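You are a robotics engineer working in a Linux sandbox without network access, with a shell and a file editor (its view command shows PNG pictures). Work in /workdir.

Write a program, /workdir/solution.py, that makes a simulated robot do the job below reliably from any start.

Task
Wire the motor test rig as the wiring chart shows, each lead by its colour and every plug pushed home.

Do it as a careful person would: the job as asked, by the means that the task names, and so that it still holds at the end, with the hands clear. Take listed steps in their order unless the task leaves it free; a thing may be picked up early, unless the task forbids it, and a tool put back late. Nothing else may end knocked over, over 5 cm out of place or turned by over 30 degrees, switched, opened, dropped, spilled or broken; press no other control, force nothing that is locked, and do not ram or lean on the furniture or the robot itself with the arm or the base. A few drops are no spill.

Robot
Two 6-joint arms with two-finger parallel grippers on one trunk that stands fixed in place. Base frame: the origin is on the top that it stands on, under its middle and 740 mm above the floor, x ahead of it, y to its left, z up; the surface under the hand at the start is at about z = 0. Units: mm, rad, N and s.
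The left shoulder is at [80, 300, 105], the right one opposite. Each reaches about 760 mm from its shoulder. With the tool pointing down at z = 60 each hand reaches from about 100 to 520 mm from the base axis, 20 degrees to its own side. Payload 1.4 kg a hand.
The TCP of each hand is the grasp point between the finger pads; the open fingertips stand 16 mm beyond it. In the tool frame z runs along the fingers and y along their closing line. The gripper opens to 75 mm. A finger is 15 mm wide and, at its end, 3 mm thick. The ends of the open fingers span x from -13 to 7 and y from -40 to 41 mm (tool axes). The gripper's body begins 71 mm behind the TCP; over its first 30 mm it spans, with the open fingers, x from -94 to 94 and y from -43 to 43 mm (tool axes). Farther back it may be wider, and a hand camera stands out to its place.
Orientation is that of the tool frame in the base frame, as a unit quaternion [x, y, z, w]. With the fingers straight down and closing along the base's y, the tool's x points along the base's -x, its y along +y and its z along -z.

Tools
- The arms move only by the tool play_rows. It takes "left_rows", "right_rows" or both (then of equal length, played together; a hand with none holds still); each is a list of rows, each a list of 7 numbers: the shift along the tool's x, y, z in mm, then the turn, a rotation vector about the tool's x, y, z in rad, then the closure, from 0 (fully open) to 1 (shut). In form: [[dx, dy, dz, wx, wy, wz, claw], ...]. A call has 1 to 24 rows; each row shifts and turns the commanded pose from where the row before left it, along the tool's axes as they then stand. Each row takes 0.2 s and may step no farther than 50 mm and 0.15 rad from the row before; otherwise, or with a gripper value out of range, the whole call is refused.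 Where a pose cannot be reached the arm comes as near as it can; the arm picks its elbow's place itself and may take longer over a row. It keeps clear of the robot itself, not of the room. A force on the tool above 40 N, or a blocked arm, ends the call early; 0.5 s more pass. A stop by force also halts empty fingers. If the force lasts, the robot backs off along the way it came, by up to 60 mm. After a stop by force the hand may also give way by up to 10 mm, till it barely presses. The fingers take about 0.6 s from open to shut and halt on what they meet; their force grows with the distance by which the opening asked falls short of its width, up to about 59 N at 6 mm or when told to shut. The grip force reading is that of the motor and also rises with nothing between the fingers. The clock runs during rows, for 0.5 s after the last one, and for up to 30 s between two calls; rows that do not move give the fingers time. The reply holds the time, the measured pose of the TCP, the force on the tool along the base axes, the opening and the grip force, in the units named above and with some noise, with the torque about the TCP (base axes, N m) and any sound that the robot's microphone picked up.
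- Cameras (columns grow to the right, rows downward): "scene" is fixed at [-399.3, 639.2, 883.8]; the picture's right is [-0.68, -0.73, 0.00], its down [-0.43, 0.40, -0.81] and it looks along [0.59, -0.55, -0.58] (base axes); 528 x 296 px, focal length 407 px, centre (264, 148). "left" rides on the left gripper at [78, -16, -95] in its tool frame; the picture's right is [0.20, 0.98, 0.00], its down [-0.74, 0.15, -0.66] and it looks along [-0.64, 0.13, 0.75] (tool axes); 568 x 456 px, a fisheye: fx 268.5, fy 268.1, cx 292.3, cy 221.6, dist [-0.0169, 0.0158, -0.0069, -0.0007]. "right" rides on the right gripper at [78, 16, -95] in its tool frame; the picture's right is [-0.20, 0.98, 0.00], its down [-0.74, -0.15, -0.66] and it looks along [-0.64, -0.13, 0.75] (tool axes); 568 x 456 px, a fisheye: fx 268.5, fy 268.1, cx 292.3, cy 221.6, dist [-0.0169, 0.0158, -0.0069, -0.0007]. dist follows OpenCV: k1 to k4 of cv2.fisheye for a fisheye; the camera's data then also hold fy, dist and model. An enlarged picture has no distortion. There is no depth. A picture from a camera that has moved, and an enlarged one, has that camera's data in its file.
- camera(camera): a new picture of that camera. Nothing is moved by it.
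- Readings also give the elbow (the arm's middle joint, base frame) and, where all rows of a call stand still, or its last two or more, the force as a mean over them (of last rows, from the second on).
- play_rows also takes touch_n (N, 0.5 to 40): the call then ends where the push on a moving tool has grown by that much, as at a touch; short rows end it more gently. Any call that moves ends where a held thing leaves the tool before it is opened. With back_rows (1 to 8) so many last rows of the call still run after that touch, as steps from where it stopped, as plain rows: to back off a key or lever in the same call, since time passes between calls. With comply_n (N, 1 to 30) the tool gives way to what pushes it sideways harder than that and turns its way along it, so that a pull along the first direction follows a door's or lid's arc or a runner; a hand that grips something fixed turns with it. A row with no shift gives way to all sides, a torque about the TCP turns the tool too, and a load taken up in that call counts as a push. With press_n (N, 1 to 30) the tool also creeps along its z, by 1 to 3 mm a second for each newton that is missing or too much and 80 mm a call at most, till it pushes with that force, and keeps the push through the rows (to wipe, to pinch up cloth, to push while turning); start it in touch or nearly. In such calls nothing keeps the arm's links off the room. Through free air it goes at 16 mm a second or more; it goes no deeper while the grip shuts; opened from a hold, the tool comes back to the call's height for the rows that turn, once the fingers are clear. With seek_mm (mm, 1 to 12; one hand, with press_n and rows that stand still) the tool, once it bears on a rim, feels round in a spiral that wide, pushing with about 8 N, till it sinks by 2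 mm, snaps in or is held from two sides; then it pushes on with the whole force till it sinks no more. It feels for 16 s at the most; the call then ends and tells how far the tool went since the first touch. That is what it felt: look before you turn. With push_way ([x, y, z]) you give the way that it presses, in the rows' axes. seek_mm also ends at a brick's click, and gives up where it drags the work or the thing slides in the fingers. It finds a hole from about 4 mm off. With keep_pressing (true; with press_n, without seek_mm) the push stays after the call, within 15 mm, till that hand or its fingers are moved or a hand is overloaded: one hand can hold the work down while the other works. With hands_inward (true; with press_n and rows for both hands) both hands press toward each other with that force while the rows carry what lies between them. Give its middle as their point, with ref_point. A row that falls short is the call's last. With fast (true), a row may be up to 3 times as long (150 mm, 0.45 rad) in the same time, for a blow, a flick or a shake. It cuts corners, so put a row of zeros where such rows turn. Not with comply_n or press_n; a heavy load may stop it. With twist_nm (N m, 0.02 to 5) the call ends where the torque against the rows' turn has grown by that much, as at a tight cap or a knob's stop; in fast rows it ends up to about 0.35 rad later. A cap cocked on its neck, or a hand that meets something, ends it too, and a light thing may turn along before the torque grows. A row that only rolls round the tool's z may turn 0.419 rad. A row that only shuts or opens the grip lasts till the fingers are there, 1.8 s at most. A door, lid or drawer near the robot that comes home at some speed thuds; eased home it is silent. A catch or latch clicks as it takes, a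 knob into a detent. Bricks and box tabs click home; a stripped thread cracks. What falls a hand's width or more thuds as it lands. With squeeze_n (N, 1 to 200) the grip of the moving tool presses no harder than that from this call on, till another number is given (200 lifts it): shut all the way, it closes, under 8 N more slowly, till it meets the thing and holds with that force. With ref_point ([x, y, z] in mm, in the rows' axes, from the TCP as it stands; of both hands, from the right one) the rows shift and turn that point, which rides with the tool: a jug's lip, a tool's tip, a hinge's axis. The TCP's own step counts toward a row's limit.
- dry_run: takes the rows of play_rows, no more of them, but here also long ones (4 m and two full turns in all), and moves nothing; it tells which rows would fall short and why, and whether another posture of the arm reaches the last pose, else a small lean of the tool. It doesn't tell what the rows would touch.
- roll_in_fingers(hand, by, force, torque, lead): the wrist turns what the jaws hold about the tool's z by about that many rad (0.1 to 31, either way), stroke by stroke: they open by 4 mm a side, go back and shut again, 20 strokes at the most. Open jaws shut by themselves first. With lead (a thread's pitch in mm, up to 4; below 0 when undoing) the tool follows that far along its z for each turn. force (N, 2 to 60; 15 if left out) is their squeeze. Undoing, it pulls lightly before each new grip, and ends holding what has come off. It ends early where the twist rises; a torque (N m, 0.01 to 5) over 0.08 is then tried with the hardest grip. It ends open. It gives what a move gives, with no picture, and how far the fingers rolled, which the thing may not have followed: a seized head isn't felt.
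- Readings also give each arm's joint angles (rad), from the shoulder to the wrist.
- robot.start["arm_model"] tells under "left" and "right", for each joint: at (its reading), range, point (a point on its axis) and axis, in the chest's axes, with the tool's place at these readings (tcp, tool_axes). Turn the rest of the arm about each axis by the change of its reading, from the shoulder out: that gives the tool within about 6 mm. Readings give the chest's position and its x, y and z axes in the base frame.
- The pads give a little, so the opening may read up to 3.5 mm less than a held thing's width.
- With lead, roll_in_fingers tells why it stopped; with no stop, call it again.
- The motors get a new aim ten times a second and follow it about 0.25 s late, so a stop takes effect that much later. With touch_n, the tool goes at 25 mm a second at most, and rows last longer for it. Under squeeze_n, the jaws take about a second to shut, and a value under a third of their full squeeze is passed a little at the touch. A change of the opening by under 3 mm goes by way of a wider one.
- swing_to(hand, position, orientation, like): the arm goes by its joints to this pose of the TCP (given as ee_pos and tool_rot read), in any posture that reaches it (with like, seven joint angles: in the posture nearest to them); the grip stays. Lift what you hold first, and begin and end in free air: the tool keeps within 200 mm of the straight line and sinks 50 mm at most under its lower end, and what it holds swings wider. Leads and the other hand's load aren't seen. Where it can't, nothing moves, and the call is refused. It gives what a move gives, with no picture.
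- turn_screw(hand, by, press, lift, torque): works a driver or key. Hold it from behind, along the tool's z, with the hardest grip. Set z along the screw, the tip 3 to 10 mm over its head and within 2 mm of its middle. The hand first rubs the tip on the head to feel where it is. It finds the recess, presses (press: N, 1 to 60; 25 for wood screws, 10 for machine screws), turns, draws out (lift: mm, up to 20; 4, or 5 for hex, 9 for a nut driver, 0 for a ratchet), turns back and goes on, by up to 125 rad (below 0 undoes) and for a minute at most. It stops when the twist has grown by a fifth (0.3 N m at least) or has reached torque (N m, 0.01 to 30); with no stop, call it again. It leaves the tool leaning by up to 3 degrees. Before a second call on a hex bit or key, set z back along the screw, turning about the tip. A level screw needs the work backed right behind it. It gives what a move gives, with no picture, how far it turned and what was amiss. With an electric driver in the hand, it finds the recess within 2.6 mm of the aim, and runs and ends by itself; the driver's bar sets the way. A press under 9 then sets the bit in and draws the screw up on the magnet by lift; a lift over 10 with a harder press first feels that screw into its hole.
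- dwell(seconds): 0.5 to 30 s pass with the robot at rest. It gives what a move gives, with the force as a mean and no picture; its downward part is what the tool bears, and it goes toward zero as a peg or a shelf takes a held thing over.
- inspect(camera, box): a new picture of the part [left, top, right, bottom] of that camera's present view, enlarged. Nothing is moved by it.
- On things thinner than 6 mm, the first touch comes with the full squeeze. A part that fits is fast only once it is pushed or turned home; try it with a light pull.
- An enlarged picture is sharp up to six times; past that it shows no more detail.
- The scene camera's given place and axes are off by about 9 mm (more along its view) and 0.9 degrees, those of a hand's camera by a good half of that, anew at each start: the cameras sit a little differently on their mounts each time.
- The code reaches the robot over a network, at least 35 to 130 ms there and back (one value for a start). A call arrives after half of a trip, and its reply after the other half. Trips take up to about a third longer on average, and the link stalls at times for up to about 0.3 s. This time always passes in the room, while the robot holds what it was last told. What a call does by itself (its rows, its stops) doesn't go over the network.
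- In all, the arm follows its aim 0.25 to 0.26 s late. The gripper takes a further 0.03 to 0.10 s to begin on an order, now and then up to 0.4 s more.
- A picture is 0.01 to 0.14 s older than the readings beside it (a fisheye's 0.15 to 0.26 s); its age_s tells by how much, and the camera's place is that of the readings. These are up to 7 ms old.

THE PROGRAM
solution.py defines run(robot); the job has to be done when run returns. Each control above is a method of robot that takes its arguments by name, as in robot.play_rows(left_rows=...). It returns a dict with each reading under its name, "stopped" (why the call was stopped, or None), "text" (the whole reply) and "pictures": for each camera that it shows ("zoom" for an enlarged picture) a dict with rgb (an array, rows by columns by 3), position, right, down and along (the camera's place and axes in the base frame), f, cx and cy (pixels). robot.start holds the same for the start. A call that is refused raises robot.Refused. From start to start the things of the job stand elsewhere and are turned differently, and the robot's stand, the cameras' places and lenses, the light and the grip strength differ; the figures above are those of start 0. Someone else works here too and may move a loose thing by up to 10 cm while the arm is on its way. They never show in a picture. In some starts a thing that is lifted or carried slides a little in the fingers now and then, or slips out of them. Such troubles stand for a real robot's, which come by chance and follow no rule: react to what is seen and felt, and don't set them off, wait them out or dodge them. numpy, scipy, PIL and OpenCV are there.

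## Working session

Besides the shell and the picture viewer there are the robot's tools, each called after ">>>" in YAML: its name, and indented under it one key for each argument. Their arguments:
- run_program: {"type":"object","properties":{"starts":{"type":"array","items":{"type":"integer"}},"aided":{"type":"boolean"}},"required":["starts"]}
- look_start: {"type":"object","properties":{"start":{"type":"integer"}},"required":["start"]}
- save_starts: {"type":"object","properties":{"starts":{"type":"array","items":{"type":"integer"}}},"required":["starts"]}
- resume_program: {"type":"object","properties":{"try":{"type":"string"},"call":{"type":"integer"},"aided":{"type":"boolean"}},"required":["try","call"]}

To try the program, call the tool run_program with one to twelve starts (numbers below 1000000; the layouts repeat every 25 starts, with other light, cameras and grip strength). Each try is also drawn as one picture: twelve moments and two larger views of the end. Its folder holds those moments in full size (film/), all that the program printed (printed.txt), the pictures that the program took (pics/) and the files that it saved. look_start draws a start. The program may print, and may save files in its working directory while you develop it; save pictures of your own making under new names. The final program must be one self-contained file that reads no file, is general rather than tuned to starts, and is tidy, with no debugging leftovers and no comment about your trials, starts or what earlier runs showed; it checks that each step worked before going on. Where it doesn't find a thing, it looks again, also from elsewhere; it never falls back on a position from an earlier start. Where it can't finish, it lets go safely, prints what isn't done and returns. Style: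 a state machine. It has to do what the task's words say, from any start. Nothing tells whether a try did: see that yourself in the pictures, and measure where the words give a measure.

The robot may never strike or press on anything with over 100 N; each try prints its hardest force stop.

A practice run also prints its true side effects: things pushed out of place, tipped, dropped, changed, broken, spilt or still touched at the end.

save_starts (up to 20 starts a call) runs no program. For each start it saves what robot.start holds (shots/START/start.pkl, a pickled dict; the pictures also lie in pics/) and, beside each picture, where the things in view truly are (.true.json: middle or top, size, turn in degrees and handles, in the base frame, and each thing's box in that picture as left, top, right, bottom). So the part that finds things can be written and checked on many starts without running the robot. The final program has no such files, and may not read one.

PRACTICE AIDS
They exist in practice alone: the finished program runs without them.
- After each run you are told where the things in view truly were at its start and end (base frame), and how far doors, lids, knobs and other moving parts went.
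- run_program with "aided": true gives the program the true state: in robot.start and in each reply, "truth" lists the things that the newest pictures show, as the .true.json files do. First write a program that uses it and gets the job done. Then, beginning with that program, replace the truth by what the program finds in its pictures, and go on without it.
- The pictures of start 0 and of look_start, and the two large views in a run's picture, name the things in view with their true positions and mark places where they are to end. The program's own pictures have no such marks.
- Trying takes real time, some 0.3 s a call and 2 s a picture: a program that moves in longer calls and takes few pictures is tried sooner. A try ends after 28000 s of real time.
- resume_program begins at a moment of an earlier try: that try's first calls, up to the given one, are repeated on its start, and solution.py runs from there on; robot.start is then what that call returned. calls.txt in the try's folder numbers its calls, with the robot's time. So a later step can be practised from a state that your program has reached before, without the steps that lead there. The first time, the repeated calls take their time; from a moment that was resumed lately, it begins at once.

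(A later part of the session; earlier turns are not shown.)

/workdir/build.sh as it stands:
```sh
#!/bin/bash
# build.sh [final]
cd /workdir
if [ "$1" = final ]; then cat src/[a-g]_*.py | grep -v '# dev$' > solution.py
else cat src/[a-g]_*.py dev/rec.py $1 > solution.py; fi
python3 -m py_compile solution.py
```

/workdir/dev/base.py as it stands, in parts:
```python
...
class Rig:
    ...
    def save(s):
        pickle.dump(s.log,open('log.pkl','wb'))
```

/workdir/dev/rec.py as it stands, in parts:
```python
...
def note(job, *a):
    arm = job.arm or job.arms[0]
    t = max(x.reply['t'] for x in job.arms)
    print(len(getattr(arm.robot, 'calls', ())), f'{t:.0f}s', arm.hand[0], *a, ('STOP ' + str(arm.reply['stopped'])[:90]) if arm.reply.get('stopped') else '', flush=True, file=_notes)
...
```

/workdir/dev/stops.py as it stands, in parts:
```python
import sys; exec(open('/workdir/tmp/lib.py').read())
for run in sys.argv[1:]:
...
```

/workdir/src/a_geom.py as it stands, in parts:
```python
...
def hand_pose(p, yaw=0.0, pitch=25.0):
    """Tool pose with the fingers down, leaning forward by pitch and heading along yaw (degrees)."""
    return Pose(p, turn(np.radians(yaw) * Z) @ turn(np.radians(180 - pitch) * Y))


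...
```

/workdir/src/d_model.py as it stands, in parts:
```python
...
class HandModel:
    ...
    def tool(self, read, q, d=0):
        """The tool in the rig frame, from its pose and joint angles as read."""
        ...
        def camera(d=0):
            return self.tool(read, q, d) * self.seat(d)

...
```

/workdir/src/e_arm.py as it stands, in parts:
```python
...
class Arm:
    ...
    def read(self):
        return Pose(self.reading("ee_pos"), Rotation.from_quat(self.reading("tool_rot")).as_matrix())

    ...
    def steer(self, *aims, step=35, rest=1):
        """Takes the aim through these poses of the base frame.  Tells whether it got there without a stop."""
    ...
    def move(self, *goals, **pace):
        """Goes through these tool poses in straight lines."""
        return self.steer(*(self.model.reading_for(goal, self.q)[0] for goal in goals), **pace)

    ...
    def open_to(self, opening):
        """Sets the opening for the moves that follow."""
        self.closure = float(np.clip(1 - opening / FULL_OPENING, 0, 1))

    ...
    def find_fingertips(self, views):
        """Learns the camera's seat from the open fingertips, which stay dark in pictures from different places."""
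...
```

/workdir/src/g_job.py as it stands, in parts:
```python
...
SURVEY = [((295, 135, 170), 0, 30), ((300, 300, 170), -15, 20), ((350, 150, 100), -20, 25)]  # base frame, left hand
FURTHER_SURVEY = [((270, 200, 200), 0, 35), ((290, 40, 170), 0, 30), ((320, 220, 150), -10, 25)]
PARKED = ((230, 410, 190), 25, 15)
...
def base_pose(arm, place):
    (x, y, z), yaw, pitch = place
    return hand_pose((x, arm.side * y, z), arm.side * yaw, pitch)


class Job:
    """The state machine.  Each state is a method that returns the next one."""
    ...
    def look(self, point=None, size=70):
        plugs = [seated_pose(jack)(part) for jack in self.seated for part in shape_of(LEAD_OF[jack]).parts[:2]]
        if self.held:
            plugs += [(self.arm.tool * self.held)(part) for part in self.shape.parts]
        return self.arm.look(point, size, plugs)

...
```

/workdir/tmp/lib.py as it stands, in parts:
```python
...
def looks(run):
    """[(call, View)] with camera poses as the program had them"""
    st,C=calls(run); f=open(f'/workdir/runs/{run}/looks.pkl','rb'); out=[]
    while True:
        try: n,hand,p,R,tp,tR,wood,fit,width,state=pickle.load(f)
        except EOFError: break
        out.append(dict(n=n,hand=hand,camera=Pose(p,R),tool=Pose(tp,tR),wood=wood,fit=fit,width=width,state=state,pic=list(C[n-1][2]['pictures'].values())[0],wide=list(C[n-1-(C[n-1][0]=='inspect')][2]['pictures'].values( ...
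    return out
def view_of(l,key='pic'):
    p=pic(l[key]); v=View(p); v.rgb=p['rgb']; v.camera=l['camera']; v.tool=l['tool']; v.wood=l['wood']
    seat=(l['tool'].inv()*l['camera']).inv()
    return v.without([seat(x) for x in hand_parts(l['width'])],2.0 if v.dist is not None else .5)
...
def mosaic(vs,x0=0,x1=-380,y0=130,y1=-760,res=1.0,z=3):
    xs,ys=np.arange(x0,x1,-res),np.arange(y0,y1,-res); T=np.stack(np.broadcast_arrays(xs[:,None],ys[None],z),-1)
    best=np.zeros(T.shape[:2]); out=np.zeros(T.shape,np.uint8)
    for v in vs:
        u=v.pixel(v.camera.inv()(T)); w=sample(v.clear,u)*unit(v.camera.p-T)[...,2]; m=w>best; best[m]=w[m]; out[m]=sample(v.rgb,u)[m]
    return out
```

View /workdir/tmp/a.png

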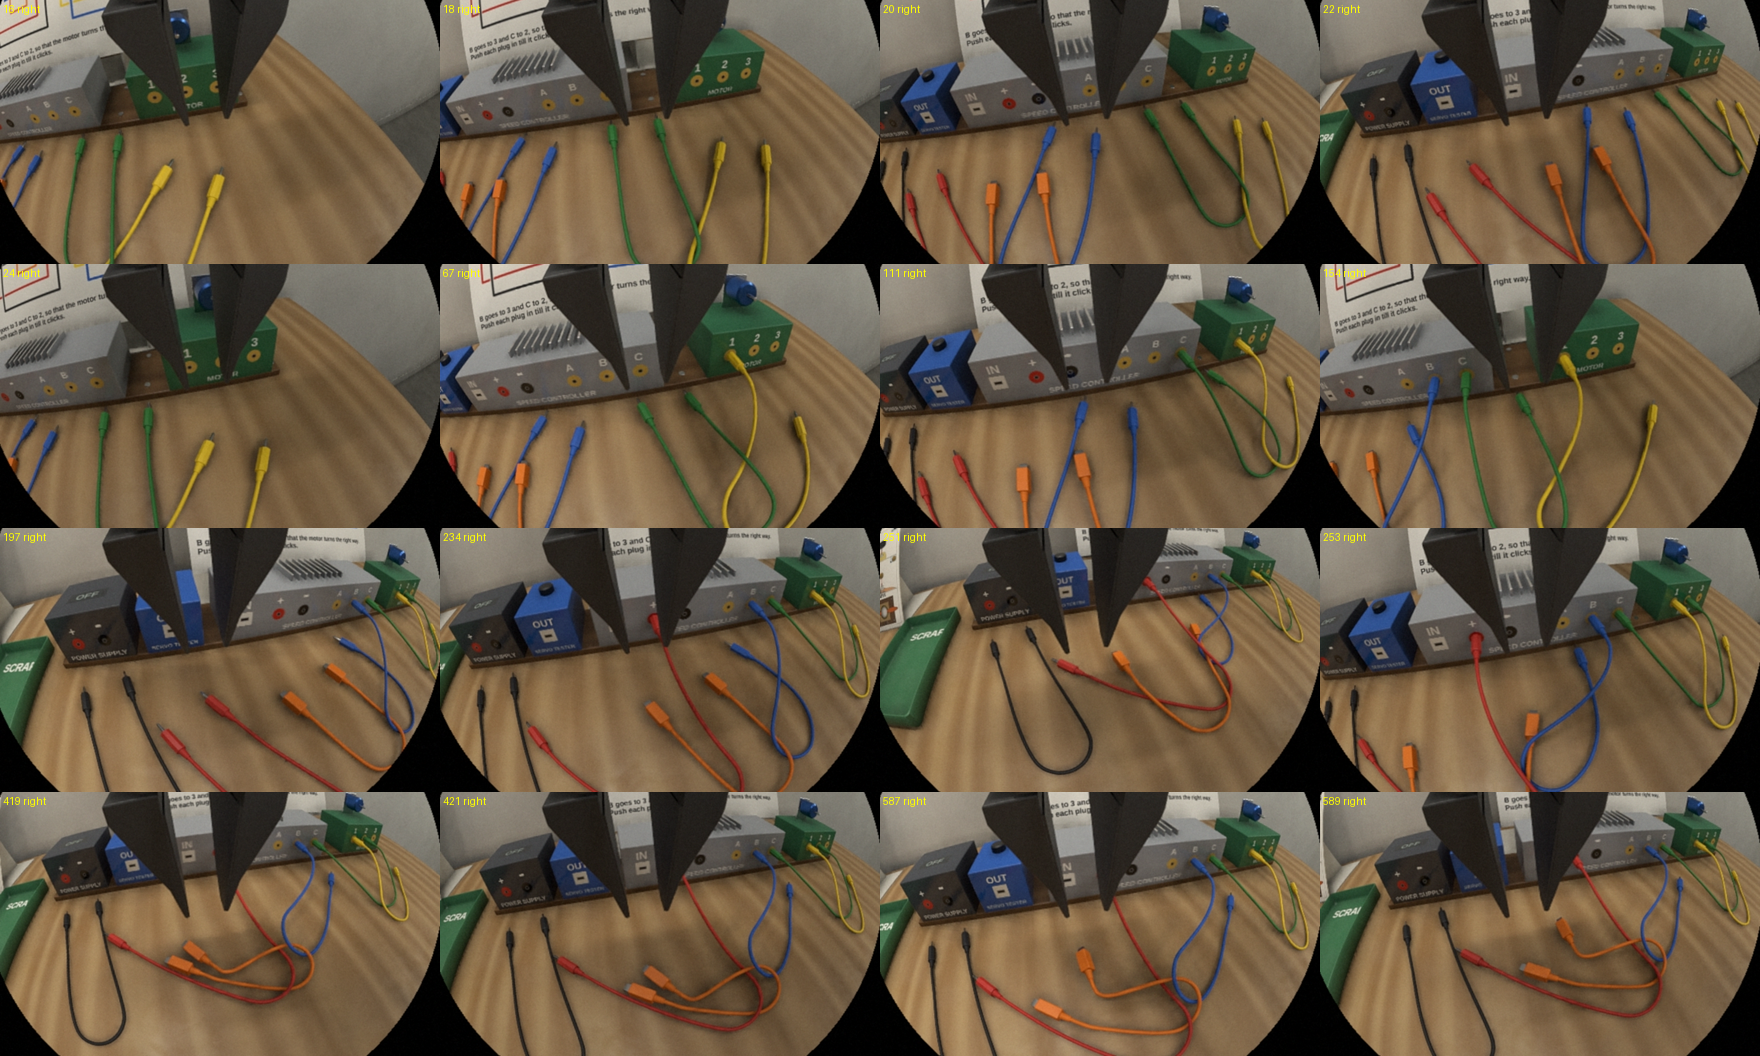

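```bash
cd /workdir; cat > dev/e7.py <<'EOF'
def _survey(self):
    for arm in self.arms:
        for place in SURVEY[:1] + FURTHER_SURVEY:
            arm.steer(base_pose(arm, place))
            views = [arm.look(afresh=True)]
            if views[0].fitting > 100:
                break
        for place in [((350, 150, 100), -20, 25), ((300, 250, 150), -20, 20), ((245, 190, 75), 0, 12), ((245, 160, 75), 0, 12)]:
            arm.steer(base_pose(arm, place))
            views.append(arm.look())
        before = arm.model.state[12:15].copy()
        ok = arm.find_fingertips(views[-2:])
        note(self, arm.hand, ok, [v.fitting for v in views], arm.model.state[:3], before, arm.model.state[12:15])
        self.arm = arm
        arm.open_to(0)
        s = 150 if arm.hand == 'left' else 510
        for x, y, z, p in ((-100, -s, 140, 10), (-225, -s + 100, 150, 14), (-225, -s - 100, 150, 14)):
            arm.move(hand_pose((x, y, z), 0, p)); v = self.look(); note(self, y, v.fitting, arm.tool.p)
        if arm.hand == 'right':
            for x, y, z, p in ((-100, -320, 140, 10), (-225, -320, 150, 14)):
                arm.move(hand_pose((x, y, z), 0, p)); v = self.look(); note(self, y, v.fitting, arm.tool.p)
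        arm.steer(base_pose(arm, PARKED))
    return None
_survey.__name__ = 'survey'; Job.survey = _survey
EOF
./build.sh dev/e7.py
```

```text
(no output)
```

>>> run_program:
  starts: [12,13,14,15,16,17,18,19,20,21,22,23]
  aided: true

```text
start 12: the program ran to its end; ended at 43 s after 38 calls; force stops 0; side effects: none; picture: runs/013_start12/film.png
truly, at the start (base frame, mm): red lead middle [291.0, -46.0, 3.0]; red plug middle [393.0, 10.0, 6.0], turned -64.0 degrees; red plug middle [419.0, -44.0, 6.0], turned -64.0 degrees; black lead middle [186.0, 183.0, 3.0]; black plug middle [302.0, 139.0, 6.0], turned -125.0 degrees; black plug middle [267.0, 89.0, 6.0], turned -125.0 degrees; orange lead middle [300.0, -142.0, 3.0]; orange plug middle [357.0, -71.0, 6.0], turned -58.0 degrees; orange plug middle [389.0, -122.0, 6.0], turned -58.0 degrees; yellow lead middle [294.0, -504.0, 3.0]; yellow plug middle [406.0, -478.0, 6.0], turned -92.0 degrees; yellow plug middle [403.0, -538.0, 6.0], turned -92.0 degrees; blue lead middle [292.0, -218.0, 3.0]; blue plug middle [407.0, -175.0, 6.0], turned -91.0 degrees; blue plug middle [406.0, -235.0, 6.0], turned -90.0 degrees; green lead middle [264.0, -311.0, 3.0]
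truly, at the end (base frame, mm): red lead middle [291.0, -46.0, 3.0]; red plug middle [393.0, 10.0, 6.0], turned -64.0 degrees; red plug middle [419.0, -44.0, 6.0], turned -64.0 degrees; black lead middle [186.0, 183.0, 3.0]; black plug middle [302.0, 139.0, 6.0], turned -125.0 degrees; black plug middle [267.0, 89.0, 6.0], turned -125.0 degrees; orange lead middle [300.0, -142.0, 3.0]; orange plug middle [357.0, -71.0, 6.0], turned -58.0 degrees; orange plug middle [389.0, -122.0, 6.0], turned -58.0 degrees; yellow lead middle [294.0, -504.0, 3.0]; yellow plug middle [406.0, -478.0, 6.0], turned -92.0 degrees; yellow plug middle [403.0, -538.0, 6.0], turned -92.0 degrees; blue lead middle [292.0, -218.0, 3.0]; blue plug middle [407.0, -175.0, 6.0], turned -91.0 degrees; blue plug middle [406.0, -235.0, 6.0], turned -90.0 degrees; green lead middle [264.0, -311.0, 3.0]

start 13: the program ran to its end; ended at 44 s after 38 calls; force stops 0; side effects: none; picture: runs/013_start13/film.png
truly, at the start (base frame, mm): red lead middle [249.0, 168.0, 3.0]; red plug middle [372.0, 184.0, 6.0], turned -97.0 degrees; red plug middle [365.0, 124.0, 6.0], turned -97.0 degrees; black lead middle [215.0, 327.0, 3.0]; black plug middle [338.0, 307.0, 6.0], turned -113.0 degrees; black plug middle [314.0, 252.0, 6.0], turned -113.0 degrees; orange lead middle [282.0, 29.0, 3.0]; orange plug middle [360.0, 77.0, 6.0], turned -78.0 degrees; orange plug middle [373.0, 18.0, 6.0], turned -78.0 degrees; yellow lead middle [197.0, -243.0, 4.0]; yellow plug middle [300.0, -190.0, 6.0], turned -75.0 degrees; yellow plug middle [311.0, -254.0, 6.0], turned -81.0 degrees; blue lead middle [237.0, -113.0, 3.0]; blue plug middle [337.0, -47.0, 6.0], turned -71.0 degrees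; blue plug middle [356.0, -103.0, 6.0], turned -71.0 degrees; green lead middle [291.0, -208.0, 3.0]
truly, at the end (base frame, mm): red lead middle [249.0, 168.0, 3.0]; red plug middle [372.0, 184.0, 6.0], turned -97.0 degrees; red plug middle [365.0, 124.0, 6.0], turned -97.0 degrees; black lead middle [215.0, 327.0, 3.0]; black plug middle [338.0, 307.0, 6.0], turned -113.0 degrees; black plug middle [314.0, 252.0, 6.0], turned -113.0 degrees; orange lead middle [282.0, 29.0, 3.0]; orange plug middle [360.0, 77.0, 6.0], turned -78.0 degrees; orange plug middle [373.0, 18.0, 6.0], turned -78.0 degrees; yellow lead middle [197.0, -243.0, 4.0]; yellow plug middle [300.0, -190.0, 6.0], turned -75.0 degrees; yellow plug middle [311.0, -254.0, 6.0], turned -81.0 degrees; blue lead middle [237.0, -113.0, 3.0]; blue plug middle [337.0, -47.0, 6.0], turned -71.0 degrees; blue plug middle [356.0, -103.0, 6.0], turned -71.0 degrees; green lead middle [291.0, -208.0, 3.0]

start 14: the program ran to its end; ended at 42 s after 38 calls; force stops 0; side effects: none; picture: runs/013_start14/film.png
truly, at the start (base frame, mm): red lead middle [222.0, 100.0, 3.0]; red plug middle [345.0, 81.0, 6.0], turned -113.0 degrees; red plug middle [321.0, 25.0, 6.0], turned -113.0 degrees; black lead middle [279.0, 196.0, 3.0]; black plug middle [398.0, 231.0, 6.0], turned -87.0 degrees; black plug middle [401.0, 171.0, 6.0], turned -87.0 degrees; orange lead middle [331.0, -53.0, 3.0]; orange plug middle [417.0, -23.0, 6.0], turned -90.0 degrees; orange plug middle [417.0, -83.0, 6.0], turned -90.0 degrees; yellow lead middle [215.0, -395.0, 3.0]; yellow plug middle [322.0, -354.0, 6.0], turned -84.0 degrees; yellow plug middle [328.0, -413.0, 6.0], turned -84.0 degrees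; blue lead middle [250.0, -102.0, 3.0]; blue plug middle [365.0, -137.0, 6.0], turned -122.0 degrees; blue plug middle [333.0, -188.0, 6.0], turned -122.0 degrees; green lead middle [275.0, -277.0, 3.0]
truly, at the end (base frame, mm): red lead middle [222.0, 100.0, 3.0]; red plug middle [345.0, 81.0, 6.0], turned -113.0 degrees; red plug middle [321.0, 25.0, 6.0], turned -113.0 degrees; black lead middle [279.0, 196.0, 3.0]; black plug middle [398.0, 231.0, 6.0], turned -87.0 degrees; black plug middle [401.0, 171.0, 6.0], turned -87.0 degrees; orange lead middle [331.0, -53.0, 3.0]; orange plug middle [417.0, -23.0, 6.0], turned -90.0 degrees; orange plug middle [417.0, -83.0, 6.0], turned -90.0 degrees; yellow lead middle [215.0, -395.0, 3.0]; yellow plug middle [322.0, -354.0, 6.0], turned -84.0 degrees; yellow plug middle [328.0, -413.0, 6.0], turned -84.0 degrees; blue lead middle [250.0, -102.0, 3.0]; blue plug middle [365.0, -137.0, 6.0], turned -122.0 degrees; blue plug middle [333.0, -188.0, 6.0], turned -122.0 degrees; green lead middle [275.0, -277.0, 3.0]

start 15: the program ran to its end; ended at 44 s after 38 calls; force stops 0; side effects: none; picture: runs/013_start15/film.png
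truly, at the start (base frame, mm): red lead middle [214.0, 133.0, 3.0]; red plug middle [329.0, 180.0, 6.0], turned -81.0 degrees; red plug middle [338.0, 121.0, 6.0], turned -83.0 degrees; black lead middle [236.0, 287.0, 3.0]; black plug middle [360.0, 277.0, 6.0], turned -109.0 degrees; black plug middle [340.0, 220.0, 6.0], turned -109.0 degrees; orange lead middle [295.0, 67.0, 3.0]; orange plug middle [386.0, 60.0, 6.0], turned -113.0 degrees; orange plug middle [362.0, 5.0, 6.0], turned -113.0 degrees; yellow lead middle [226.0, -307.0, 3.0]; yellow plug middle [340.0, -291.0, 6.0], turned -98.0 degrees; yellow plug middle [332.0, -351.0, 6.0], turned -98.0 degrees; blue lead middle [286.0, -73.0, 3.0]; blue plug middle [405.0, -65.0, 6.0], turned -101.0 degrees; blue plug middle [394.0, -124.0, 6.0], turned -101.0 degrees; green lead middle [213.0, -223.0, 3.0]
truly, at the end (base frame, mm): red lead middle [214.0, 133.0, 3.0]; red plug middle [329.0, 180.0, 6.0], turned -81.0 degrees; red plug middle [338.0, 121.0, 6.0], turned -83.0 degrees; black lead middle [236.0, 287.0, 3.0]; black plug middle [360.0, 277.0, 6.0], turned -109.0 degrees; black plug middle [340.0, 220.0, 6.0], turned -109.0 degrees; orange lead middle [295.0, 67.0, 3.0]; orange plug middle [386.0, 60.0, 6.0], turned -113.0 degrees; orange plug middle [362.0, 5.0, 6.0], turned -113.0 degrees; yellow lead middle [226.0, -307.0, 3.0]; yellow plug middle [340.0, -291.0, 6.0], turned -98.0 degrees; yellow plug middle [332.0, -351.0, 6.0], turned -98.0 degrees; blue lead middle [286.0, -73.0, 3.0]; blue plug middle [405.0, -65.0, 6.0], turned -101.0 degrees; blue plug middle [394.0, -124.0, 6.0], turned -101.0 degrees; green lead middle [213.0, -223.0, 3.0]

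start 16: the program ran to its end; ended at 42 s after 38 calls; force stops 0; side effects: none; picture: runs/013_start16/film.png
truly, at the start (base frame, mm): red lead middle [265.0, 41.0, 3.0]; red plug middle [381.0, 86.0, 6.0], turned -83.0 degrees; red plug middle [389.0, 26.0, 6.0], turned -83.0 degrees; black lead middle [261.0, 129.0, 3.0]; black plug middle [373.0, 183.0, 6.0], turned -78.0 degrees; black plug middle [385.0, 124.0, 6.0], turned -78.0 degrees; orange lead middle [250.0, -35.0, 3.0]; orange plug middle [341.0, -20.0, 6.0], turned -100.0 degrees; orange plug middle [330.0, -79.0, 6.0], turned -100.0 degrees; yellow lead middle [257.0, -390.0, 3.0]; yellow plug middle [365.0, -352.0, 6.0], turned -86.0 degrees; yellow plug middle [370.0, -412.0, 6.0], turned -86.0 degrees; blue lead middle [289.0, -172.0, 3.0]; blue plug middle [405.0, -143.0, 6.0], turned -91.0 degrees; blue plug middle [404.0, -203.0, 6.0], turned -91.0 degrees; green lead middle [250.0, -284.0, 3.0]
truly, at the end (base frame, mm): red lead middle [265.0, 41.0, 3.0]; red plug middle [381.0, 86.0, 6.0], turned -83.0 degrees; red plug middle [389.0, 26.0, 6.0], turned -83.0 degrees; black lead middle [261.0, 129.0, 3.0]; black plug middle [373.0, 183.0, 6.0], turned -78.0 degrees; black plug middle [385.0, 124.0, 6.0], turned -78.0 degrees; orange lead middle [250.0, -35.0, 3.0]; orange plug middle [341.0, -20.0, 6.0], turned -100.0 degrees; orange plug middle [330.0, -79.0, 6.0], turned -100.0 degrees; yellow lead middle [257.0, -390.0, 3.0]; yellow plug middle [365.0, -352.0, 6.0], turned -86.0 degrees; yellow plug middle [370.0, -412.0, 6.0], turned -86.0 degrees; blue lead middle [289.0, -172.0, 3.0]; blue plug middle [405.0, -143.0, 6.0], turned -91.0 degrees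; blue plug middle [404.0, -203.0, 6.0], turned -91.0 degrees; green lead middle [250.0, -284.0, 3.0]

start 17: the program ran to its end; ended at 44 s after 38 calls; force stops 0; side effects: none; picture: runs/013_start17/film.png
truly, at the start (base frame, mm): red lead middle [200.0, 134.0, 3.0]; red plug middle [323.0, 114.0, 6.0], turned -113.0 degrees; red plug middle [299.0, 59.0, 6.0], turned -113.0 degrees; black lead middle [251.0, 294.0, 3.0]; black plug middle [373.0, 273.0, 6.0], turned -114.0 degrees; black plug middle [349.0, 218.0, 6.0], turned -114.0 degrees; orange lead middle [310.0, -29.0, 3.0]; orange plug middle [377.0, 34.0, 6.0], turned -66.0 degrees; orange plug middle [401.0, -21.0, 6.0], turned -66.0 degrees; yellow lead middle [302.0, -366.0, 3.0]; yellow plug middle [417.0, -367.0, 6.0], turned -106.0 degrees; yellow plug middle [401.0, -425.0, 6.0], turned -106.0 degrees; blue lead middle [299.0, -121.0, 3.0]; blue plug middle [413.0, -87.0, 6.0], turned -88.0 degrees; blue plug middle [415.0, -147.0, 6.0], turned -88.0 degrees; green lead middle [219.0, -182.0, 3.0]
truly, at the end (base frame, mm): red lead middle [200.0, 134.0, 3.0]; red plug middle [323.0, 114.0, 6.0], turned -113.0 degrees; red plug middle [299.0, 59.0, 6.0], turned -113.0 degrees; black lead middle [251.0, 294.0, 3.0]; black plug middle [373.0, 273.0, 6.0], turned -114.0 degrees; black plug middle [349.0, 218.0, 6.0], turned -114.0 degrees; orange lead middle [310.0, -29.0, 3.0]; orange plug middle [377.0, 34.0, 6.0], turned -66.0 degrees; orange plug middle [401.0, -21.0, 6.0], turned -66.0 degrees; yellow lead middle [302.0, -366.0, 3.0]; yellow plug middle [417.0, -367.0, 6.0], turned -106.0 degrees; yellow plug middle [401.0, -425.0, 6.0], turned -106.0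 degrees; blue lead middle [299.0, -121.0, 3.0]; blue plug middle [413.0, -87.0, 6.0], turned -88.0 degrees; blue plug middle [415.0, -147.0, 6.0], turned -88.0 degrees; green lead middle [219.0, -182.0, 3.0]

start 18: the program ran to its end; ended at 44 s after 38 calls; force stops 0; side effects: none; picture: runs/013_start18/film.png
truly, at the start (base frame, mm): red lead middle [267.0, 124.0, 3.0]; red plug middle [391.0, 133.0, 6.0], turned -100.0 degrees; red plug middle [380.0, 74.0, 6.0], turned -100.0 degrees; black lead middle [206.0, 211.0, 3.0]; black plug middle [320.0, 262.0, 6.0], turned -80.0 degrees; black plug middle [330.0, 203.0, 6.0], turned -80.0 degrees; orange lead middle [264.0, -14.0, 3.0]; orange plug middle [348.0, 14.0, 6.0], turned -90.0 degrees; orange plug middle [353.0, -44.0, 6.0], turned -95.0 degrees; yellow lead middle [262.0, -410.0, 3.0]; yellow plug middle [363.0, -355.0, 6.0], turned -77.0 degrees; yellow plug middle [377.0, -414.0, 6.0], turned -77.0 degrees; blue lead middle [248.0, -92.0, 3.0]; blue plug middle [366.0, -90.0, 6.0], turned -108.0 degrees; blue plug middle [354.0, -151.0, 6.0], turned -104.0 degrees; green lead middle [253.0, -288.0, 3.0]
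truly, at the end (base frame, mm): red lead middle [267.0, 124.0, 3.0]; red plug middle [391.0, 133.0, 6.0], turned -100.0 degrees; red plug middle [380.0, 74.0, 6.0], turned -100.0 degrees; black lead middle [206.0, 211.0, 3.0]; black plug middle [320.0, 262.0, 6.0], turned -80.0 degrees; black plug middle [330.0, 203.0, 6.0], turned -80.0 degrees; orange lead middle [264.0, -14.0, 3.0]; orange plug middle [348.0, 14.0, 6.0], turned -90.0 degrees; orange plug middle [353.0, -44.0, 6.0], turned -95.0 degrees; yellow lead middle [262.0, -410.0, 3.0]; yellow plug middle [363.0, -355.0, 6.0], turned -77.0 degrees; yellow plug middle [377.0, -414.0, 6.0], turned -77.0 degrees; blue lead middle [248.0, -92.0, 3.0]; blue plug middle [366.0, -90.0, 6.0], turned -108.0 degrees; blue plug middle [354.0, -151.0, 6.0], turned -104.0 degrees; green lead middle [253.0, -288.0, 3.0]

start 19: the program ran to its end; ended at 42 s after 38 calls; force stops 0; side effects: none; picture: runs/013_start19/film.png
truly, at the start (base frame, mm): red lead middle [173.0, 35.0, 3.0]; red plug middle [295.0, 60.0, 6.0], turned -93.0 degrees; red plug middle [292.0, 0.0, 6.0], turned -93.0 degrees; black lead middle [257.0, 105.0, 3.0]; black plug middle [381.0, 119.0, 6.0], turned -98.0 degrees; black plug middle [373.0, 60.0, 6.0], turned -98.0 degrees; orange lead middle [244.0, -67.0, 3.0]; orange plug middle [330.0, -35.0, 6.0], turned -89.0 degrees; orange plug middle [331.0, -95.0, 6.0], turned -89.0 degrees; yellow lead middle [267.0, -380.0, 3.0]; yellow plug middle [381.0, -379.0, 6.0], turned -100.0 degrees; yellow plug middle [366.0, -437.0, 6.0], turned -105.0 degrees; blue lead middle [244.0, -197.0, 3.0]; blue plug middle [344.0, -131.0, 6.0], turned -71.0 degrees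; blue plug middle [363.0, -188.0, 6.0], turned -71.0 degrees; green lead middle [211.0, -252.0, 5.0]
truly, at the end (base frame, mm): red lead middle [173.0, 35.0, 3.0]; red plug middle [295.0, 60.0, 6.0], turned -93.0 degrees; red plug middle [292.0, 0.0, 6.0], turned -93.0 degrees; black lead middle [257.0, 105.0, 3.0]; black plug middle [381.0, 119.0, 6.0], turned -98.0 degrees; black plug middle [373.0, 60.0, 6.0], turned -98.0 degrees; orange lead middle [244.0, -67.0, 3.0]; orange plug middle [330.0, -35.0, 6.0], turned -89.0 degrees; orange plug middle [331.0, -95.0, 6.0], turned -89.0 degrees; yellow lead middle [267.0, -380.0, 3.0]; yellow plug middle [381.0, -379.0, 6.0], turned -100.0 degrees; yellow plug middle [366.0, -437.0, 6.0], turned -105.0 degrees; blue lead middle [244.0, -197.0, 3.0]; blue plug middle [344.0, -131.0, 6.0], turned -71.0 degrees; blue plug middle [363.0, -188.0, 6.0], turned -71.0 degrees; green lead middle [211.0, -252.0, 5.0]

start 20: the program ran to its end; ended at 43 s after 38 calls; force stops 0; side effects: none; picture: runs/013_start20/film.png
truly, at the start (base frame, mm): red lead middle [208.0, 38.0, 3.0]; red plug middle [331.0, 19.0, 6.0], turned -113.0 degrees; red plug middle [308.0, -36.0, 6.0], turned -113.0 degrees; black lead middle [243.0, 176.0, 3.0]; black plug middle [367.0, 191.0, 6.0], turned -97.0 degrees; black plug middle [359.0, 132.0, 6.0], turned -97.0 degrees; orange lead middle [319.0, -100.0, 3.0]; orange plug middle [410.0, -92.0, 6.0], turned -104.0 degrees; orange plug middle [396.0, -150.0, 6.0], turned -104.0 degrees; yellow lead middle [242.0, -375.0, 4.0]; yellow plug middle [348.0, -411.0, 6.0], turned -122.0 degrees; yellow plug middle [322.0, -458.0, 6.0], turned -125.0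 degrees; blue lead middle [254.0, -268.0, 3.0]; blue plug middle [362.0, -215.0, 6.0], turned -78.0 degrees; blue plug middle [373.0, -274.0, 6.0], turned -78.0 degrees; green lead middle [196.0, -314.0, 4.0]
truly, at the end (base frame, mm): red lead middle [208.0, 38.0, 3.0]; red plug middle [331.0, 19.0, 6.0], turned -113.0 degrees; red plug middle [308.0, -36.0, 6.0], turned -113.0 degrees; black lead middle [243.0, 176.0, 3.0]; black plug middle [367.0, 191.0, 6.0], turned -97.0 degrees; black plug middle [359.0, 132.0, 6.0], turned -97.0 degrees; orange lead middle [319.0, -100.0, 3.0]; orange plug middle [410.0, -92.0, 6.0], turned -104.0 degrees; orange plug middle [396.0, -150.0, 6.0], turned -104.0 degrees; yellow lead middle [242.0, -375.0, 4.0]; yellow plug middle [348.0, -411.0, 6.0], turned -122.0 degrees; yellow plug middle [322.0, -458.0, 6.0], turned -125.0 degrees; blue lead middle [254.0, -268.0, 3.0]; blue plug middle [362.0, -215.0, 6.0], turned -78.0 degrees; blue plug middle [373.0, -274.0, 6.0], turned -78.0 degrees; green lead middle [196.0, -314.0, 4.0]

start 21: the program ran to its end; ended at 41 s after 38 calls; force stops 0; side effects: none; picture: runs/013_start21/film.png
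truly, at the start (base frame, mm): red lead middle [209.0, 157.0, 3.0]; red plug middle [332.0, 134.0, 6.0], turned -115.0 degrees; red plug middle [307.0, 79.0, 6.0], turned -115.0 degrees; black lead middle [274.0, 283.0, 3.0]; black plug middle [398.0, 270.0, 6.0], turned -113.0 degrees; black plug middle [374.0, 215.0, 6.0], turned -113.0 degrees; orange lead middle [284.0, -13.0, 3.0]; orange plug middle [368.0, 22.0, 6.0], turned -86.0 degrees; orange plug middle [372.0, -38.0, 6.0], turned -86.0 degrees; yellow lead middle [259.0, -317.0, 3.0]; yellow plug middle [373.0, -330.0, 6.0], turned -112.0 degrees; yellow plug middle [350.0, -386.0, 6.0], turned -112.0 degrees; blue lead middle [252.0, -142.0, 3.0]; blue plug middle [372.0, -112.0, 6.0], turned -82.0 degrees; blue plug middle [360.0, -154.0, 6.0], turned -79.0 degrees; green lead middle [295.0, -235.0, 3.0]
truly, at the end (base frame, mm): red lead middle [209.0, 157.0, 3.0]; red plug middle [332.0, 134.0, 6.0], turned -115.0 degrees; red plug middle [307.0, 79.0, 6.0], turned -115.0 degrees; black lead middle [274.0, 283.0, 3.0]; black plug middle [398.0, 270.0, 6.0], turned -113.0 degrees; black plug middle [374.0, 215.0, 6.0], turned -113.0 degrees; orange lead middle [284.0, -13.0, 3.0]; orange plug middle [372.0, -38.0, 6.0], turned -86.0 degrees; yellow lead middle [259.0, -317.0, 3.0]; yellow plug middle [373.0, -330.0, 6.0], turned -112.0 degrees; yellow plug middle [350.0, -386.0, 6.0], turned -112.0 degrees; blue lead middle [252.0, -142.0, 3.0]; blue plug middle [372.0, -112.0, 6.0], turned -82.0 degrees; blue plug middle [360.0, -154.0, 6.0], turned -79.0 degrees; green lead middle [295.0, -235.0, 3.0]; green plug middle [401.0, -224.0, 6.0], turned -98.0 degrees

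start 22: the program ran to its end; ended at 42 s after 38 calls; force stops 0; side effects: none; picture: runs/013_start22/film.png
truly, at the start (base frame, mm): red lead middle [257.0, 106.0, 3.0]; red plug middle [361.0, 175.0, 6.0], turned -71.0 degrees; red plug middle [381.0, 118.0, 6.0], turned -71.0 degrees; black lead middle [236.0, 296.0, 3.0]; black plug middle [360.0, 283.0, 6.0], turned -110.0 degrees; black plug middle [339.0, 227.0, 6.0], turned -110.0 degrees; orange lead middle [265.0, 12.0, 3.0]; orange plug middle [336.0, 70.0, 6.0], turned -70.0 degrees; orange plug middle [356.0, 13.0, 6.0], turned -70.0 degrees; yellow lead middle [266.0, -270.0, 3.0]; yellow plug middle [383.0, -304.0, 6.0], turned -120.0 degrees; yellow plug middle [337.0, -350.0, 6.0], turned -116.0 degrees; blue lead middle [253.0, -86.0, 3.0]; blue plug middle [359.0, -32.0, 6.0], turned -78.0 degrees; blue plug middle [372.0, -91.0, 6.0], turned -78.0 degrees; green lead middle [278.0, -248.0, 6.0]
truly, at the end (base frame, mm): red lead middle [257.0, 106.0, 3.0]; red plug middle [361.0, 175.0, 6.0], turned -71.0 degrees; red plug middle [381.0, 118.0, 6.0], turned -71.0 degrees; black lead middle [236.0, 296.0, 3.0]; black plug middle [360.0, 283.0, 6.0], turned -110.0 degrees; black plug middle [339.0, 227.0, 6.0], turned -110.0 degrees; orange lead middle [265.0, 12.0, 3.0]; orange plug middle [336.0, 70.0, 6.0], turned -70.0 degrees; orange plug middle [356.0, 13.0, 6.0], turned -70.0 degrees; yellow lead middle [266.0, -270.0, 3.0]; yellow plug middle [383.0, -304.0, 6.0], turned -120.0 degrees; yellow plug middle [337.0, -350.0, 6.0], turned -116.0 degrees; blue lead middle [253.0, -86.0, 3.0]; blue plug middle [359.0, -32.0, 6.0], turned -78.0 degrees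; blue plug middle [372.0, -91.0, 6.0], turned -78.0 degrees; green lead middle [278.0, -248.0, 6.0]

start 23: the program ran to its end; ended at 42 s after 38 calls; force stops 0; side effects: none; picture: runs/013_start23/film.png
truly, at the start (base frame, mm): red lead middle [165.0, 142.0, 3.0]; red plug middle [289.0, 152.0, 6.0], turned -99.0 degrees; red plug middle [279.0, 93.0, 6.0], turned -99.0 degrees; black lead middle [209.0, 288.0, 3.0]; black plug middle [334.0, 290.0, 6.0], turned -103.0 degrees; black plug middle [320.0, 232.0, 6.0], turned -103.0 degrees; orange lead middle [239.0, 25.0, 4.0]; orange plug middle [329.0, 48.0, 6.0], turned -95.0 degrees; orange plug middle [321.0, -12.0, 6.0], turned -94.0 degrees; yellow lead middle [281.0, -362.0, 3.0]; yellow plug middle [365.0, -285.0, 6.0], turned -63.0 degrees; yellow plug middle [393.0, -338.0, 6.0], turned -63.0 degrees; blue lead middle [295.0, -14.0, 3.0]; blue plug middle [409.0, 15.0, 6.0], turned -91.0 degrees; blue plug middle [411.0, -45.0, 6.0], turned -92.0 degrees; green lead middle [311.0, -223.0, 3.0]
truly, at the end (base frame, mm): red lead middle [165.0, 142.0, 3.0]; red plug middle [289.0, 152.0, 6.0], turned -99.0 degrees; red plug middle [279.0, 93.0, 6.0], turned -99.0 degrees; black lead middle [209.0, 288.0, 3.0]; black plug middle [334.0, 290.0, 6.0], turned -103.0 degrees; black plug middle [320.0, 232.0, 6.0], turned -103.0 degrees; orange lead middle [239.0, 25.0, 4.0]; orange plug middle [329.0, 48.0, 6.0], turned -95.0 degrees; orange plug middle [321.0, -12.0, 6.0], turned -94.0 degrees; yellow lead middle [281.0, -362.0, 3.0]; yellow plug middle [365.0, -285.0, 6.0], turned -63.0 degrees; yellow plug middle [393.0, -338.0, 6.0], turned -63.0 degrees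; blue lead middle [295.0, -14.0, 3.0]; blue plug middle [409.0, 15.0, 6.0], turned -91.0 degrees; blue plug middle [411.0, -45.0, 6.0], turned -92.0 degrees; green lead middle [311.0, -223.0, 3.0]
```

```bash
cd /workdir; for i in $(seq 12 23); do grep -E "left|right" runs/013_start$i/notes.txt | cut -c1-170; grep STOP runs/013_start$i/notes.txt; awk '!/left|right/{printf "%s ",$5} END{print ""}' runs/013_start$i/notes.txt; done
cat > tmp/m.py <<'EOF'
exec(open('/workdir/tmp/lib.py').read())
ims=[]
for i in range(12,24):
    L=looks(f'013_start{i}'); vs=[view_of(l) for l in L if l['width']<30]
    m=mosaic(vs,res=1.5).copy(); cv2.putText(m,str(i),(4,20),0,.7,(255,255,255),2); ims.append(m)
Image.fromarray(np.vstack([np.hstack(ims[k:k+3]) for k in range(0,12,3)])).save('tmp/a.png')
EOF
python3 tmp/m.py
```

```text
10 9s l left True [167, 141, 110, 33, 68] [412.78 129.13  -0.03] [ 0.59  2.94 -1.53] [ 4.53  0.33 -2.69] 
27 29s l right True [328, 281, 277, 178, 169] [459.45 140.25  -0.02] [-1.93 -0.27  0.9 ] [ 0.49 -0.08  5.  ] 
survey 230 214 270 270 280 197 312 252 
10 10s l left True [282, 218, 171, 136, 118] [444.04 315.61   0.04] [-1.13  1.23 -1.79] [-2.12 -0.11 -0.41] 
27 29s l right True [311, 277, 194, 124, 130] [446.29 293.89  -0.01] [-3.61  1.53  2.  ] [-4.18  5.43  7.37] 
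survey 228 218 247 261 278 213 294 254 
10 9s l left True [248, 207, 137, 162, 158] [461.42 216.09   0.07] [ 0.4   1.71 -5.5 ] [-0.59  2.28 -6.97] 
27 28s l right True [333, 229, 240, 123, 144] [448.85 191.88  -0.02] [-5.25 -2.33  2.73] [-7.13 -3.06  7.89] 
survey 203 207 253 254 251 171 283 241 
10 10s l left True [271, 261, 219, 153, 124] [454.5  302.52   0.02] [-0.44  2.31 -2.23] [0.75 1.01 1.53] 
27 29s l right True [300, 245, 158, 112, 118] [426.6  293.01   0.  ] [-0.02 -0.58 -3.32] [ 1.78  1.31 -2.79] 
survey 229 218 268 271 279 197 305 243 
10 9s l left True [233, 190, 148, 144, 129] [437.45 187.02  -0.02] [-0.18  1.49 -2.82] [ 1.16 -2.12 -1.21] 
27 28s l right True [343, 261, 262, 144, 196] [433.42 210.3    0.04] [ 0.83  0.42 -4.32] [ 2.92  2.25 -2.12] 
survey 230 219 254 270 281 197 316 259 
10 10s l left True [262, 193, 158, 144, 155] [436.47 225.87  -0.05] [-2.61 -0.56  2.83] [-7.72 -4.27  6.51] 
27 30s l right True [317, 243, 228, 144, 122] [457.3  239.36  -0.02] [ 1.96 -3.19 -1.32] [ 4.95 -4.08  0.14] 
survey 225 216 249 270 269 192 305 267 
10 10s l left True [261, 200, 167, 159, 138] [450.7  251.85   0.02] [-0.26  6.39  3.04] [-0.17  6.3   8.34] 
27 29s l right True [314, 233, 192, 102, 130] [419.79 250.86   0.02] [-1.77 -1.28  1.97] [-2.66  2.38  4.11] 
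survey 222 209 270 270 281 197 303 249 
10 9s l left True [238, 189, 175, 146, 136] [447.38 192.29  -0.01] [ 1.2   2.75 -0.39] [ 1.73 -0.43  1.28] 
27 29s l right True [332, 270, 268, 126, 185] [465.73 186.83  -0.02] [-1.12  2.02 -2.08] [0.42 3.29 1.93] 
survey 229 218 265 266 271 194 314 250 
10 9s l left True [224, 14, 121, 150, 134] [452.06 143.55   0.01] [-1.21  1.43 -2.44] [ 0.61 -0.87 -3.37] 
27 29s l right True [319, 251, 231, 170, 173] [431.27 143.32   0.  ] [-1.25  4.95 -2.43] [ 0.41  7.45 -1.96] 
survey 224 216 246 261 285 209 310 250 
10 9s l left True [266, 210, 179, 151, 166] [444.87 254.4    0.02] [-1.55  0.88  1.47] [-2.86 -1.71  4.41] 
27 28s l right True [323, 257, 237, 132, 122] [422.47 258.19   0.04] [-0.62 -1.83 -0.26] [ 0.87 -1.22  2.74] 
survey 230 220 258 271 280 196 312 252 
10 9s l left True [269, 239, 192, 136, 124] [446.9  295.82   0.01] [ 1.66  2.79 -4.91] [ 2.85  2.68 -5.61] 
27 28s l right True [312, 283, 214, 150, 132] [443.44 296.95   0.01] [-1.38 -1.24 -0.11] [-2.25  0.31  5.03] 
survey 227 215 260 270 281 197 314 254 
10 9s l left True [272, 245, 182, 131, 130] [455.25 290.2    0.  ] [-5.78  5.71  4.46] [-9.38  4.88  8.34] 
27 28s l right True [304, 249, 183, 125, 124] [417.49 302.87   0.03] [ 1.97  2.93 -1.53] [4.43 5.01 1.44] 
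survey 211 215 246 271 279 203 310 263 
```

View /workdir/tmp/a.png

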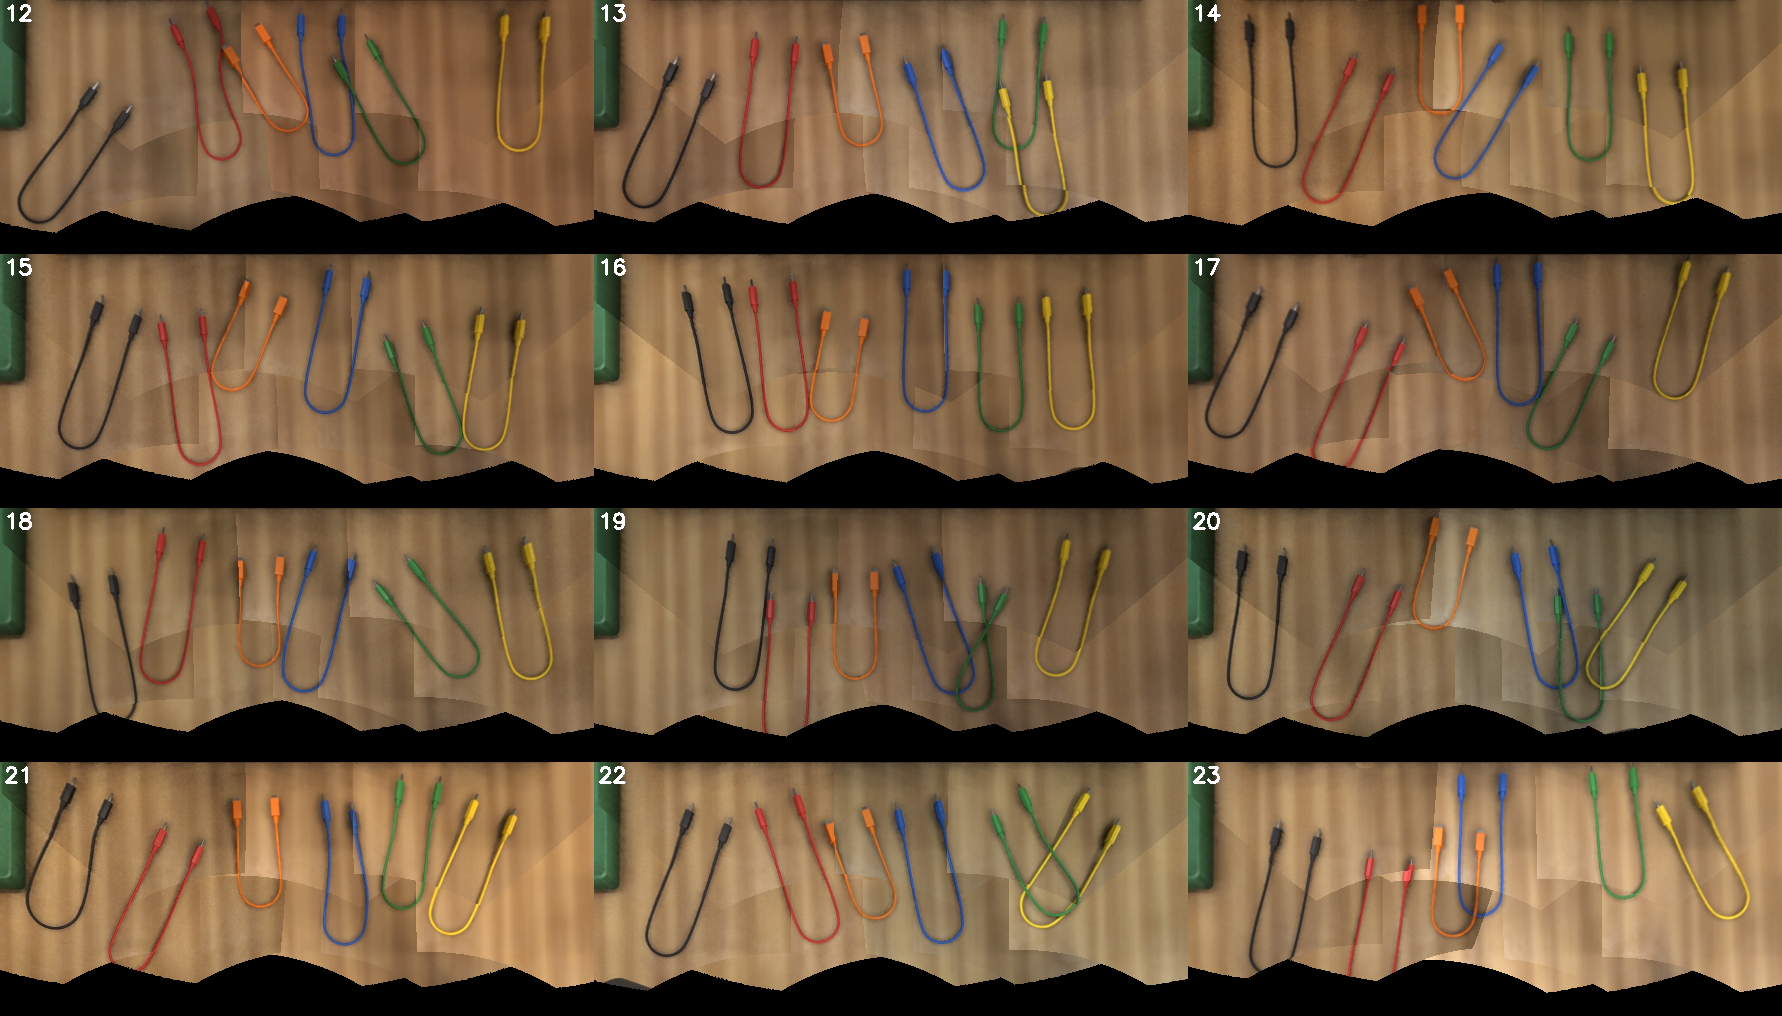

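```bash
cd /workdir; cat > tmp/m.py <<'EOF'
exec(open('/workdir/tmp/lib.py').read())
ims=[]
for run in ('012_start25','012_start27','012_start28','012_start32','013_start14','013_start23'):
    L=looks(run); vs=[view_of(l) for l in L if l['width']<30]
    v=min(vs,key=lambda v:np.linalg.norm(v.camera.p[:2]-(-330,-310)))
    m=mosaic([v],x0=-20,x1=-310,y0=-200,y1=-440,res=.5).copy(); cv2.putText(m,run[4:],(4,20),0,.7,(255,255,255),2); ims.append(m)
Image.fromarray(np.vstack([np.hstack(ims[k:k+3]) for k in range(0,6,3)])).save('tmp/a.png')
EOF
python3 tmp/m.py
```

```text
(no output)
```

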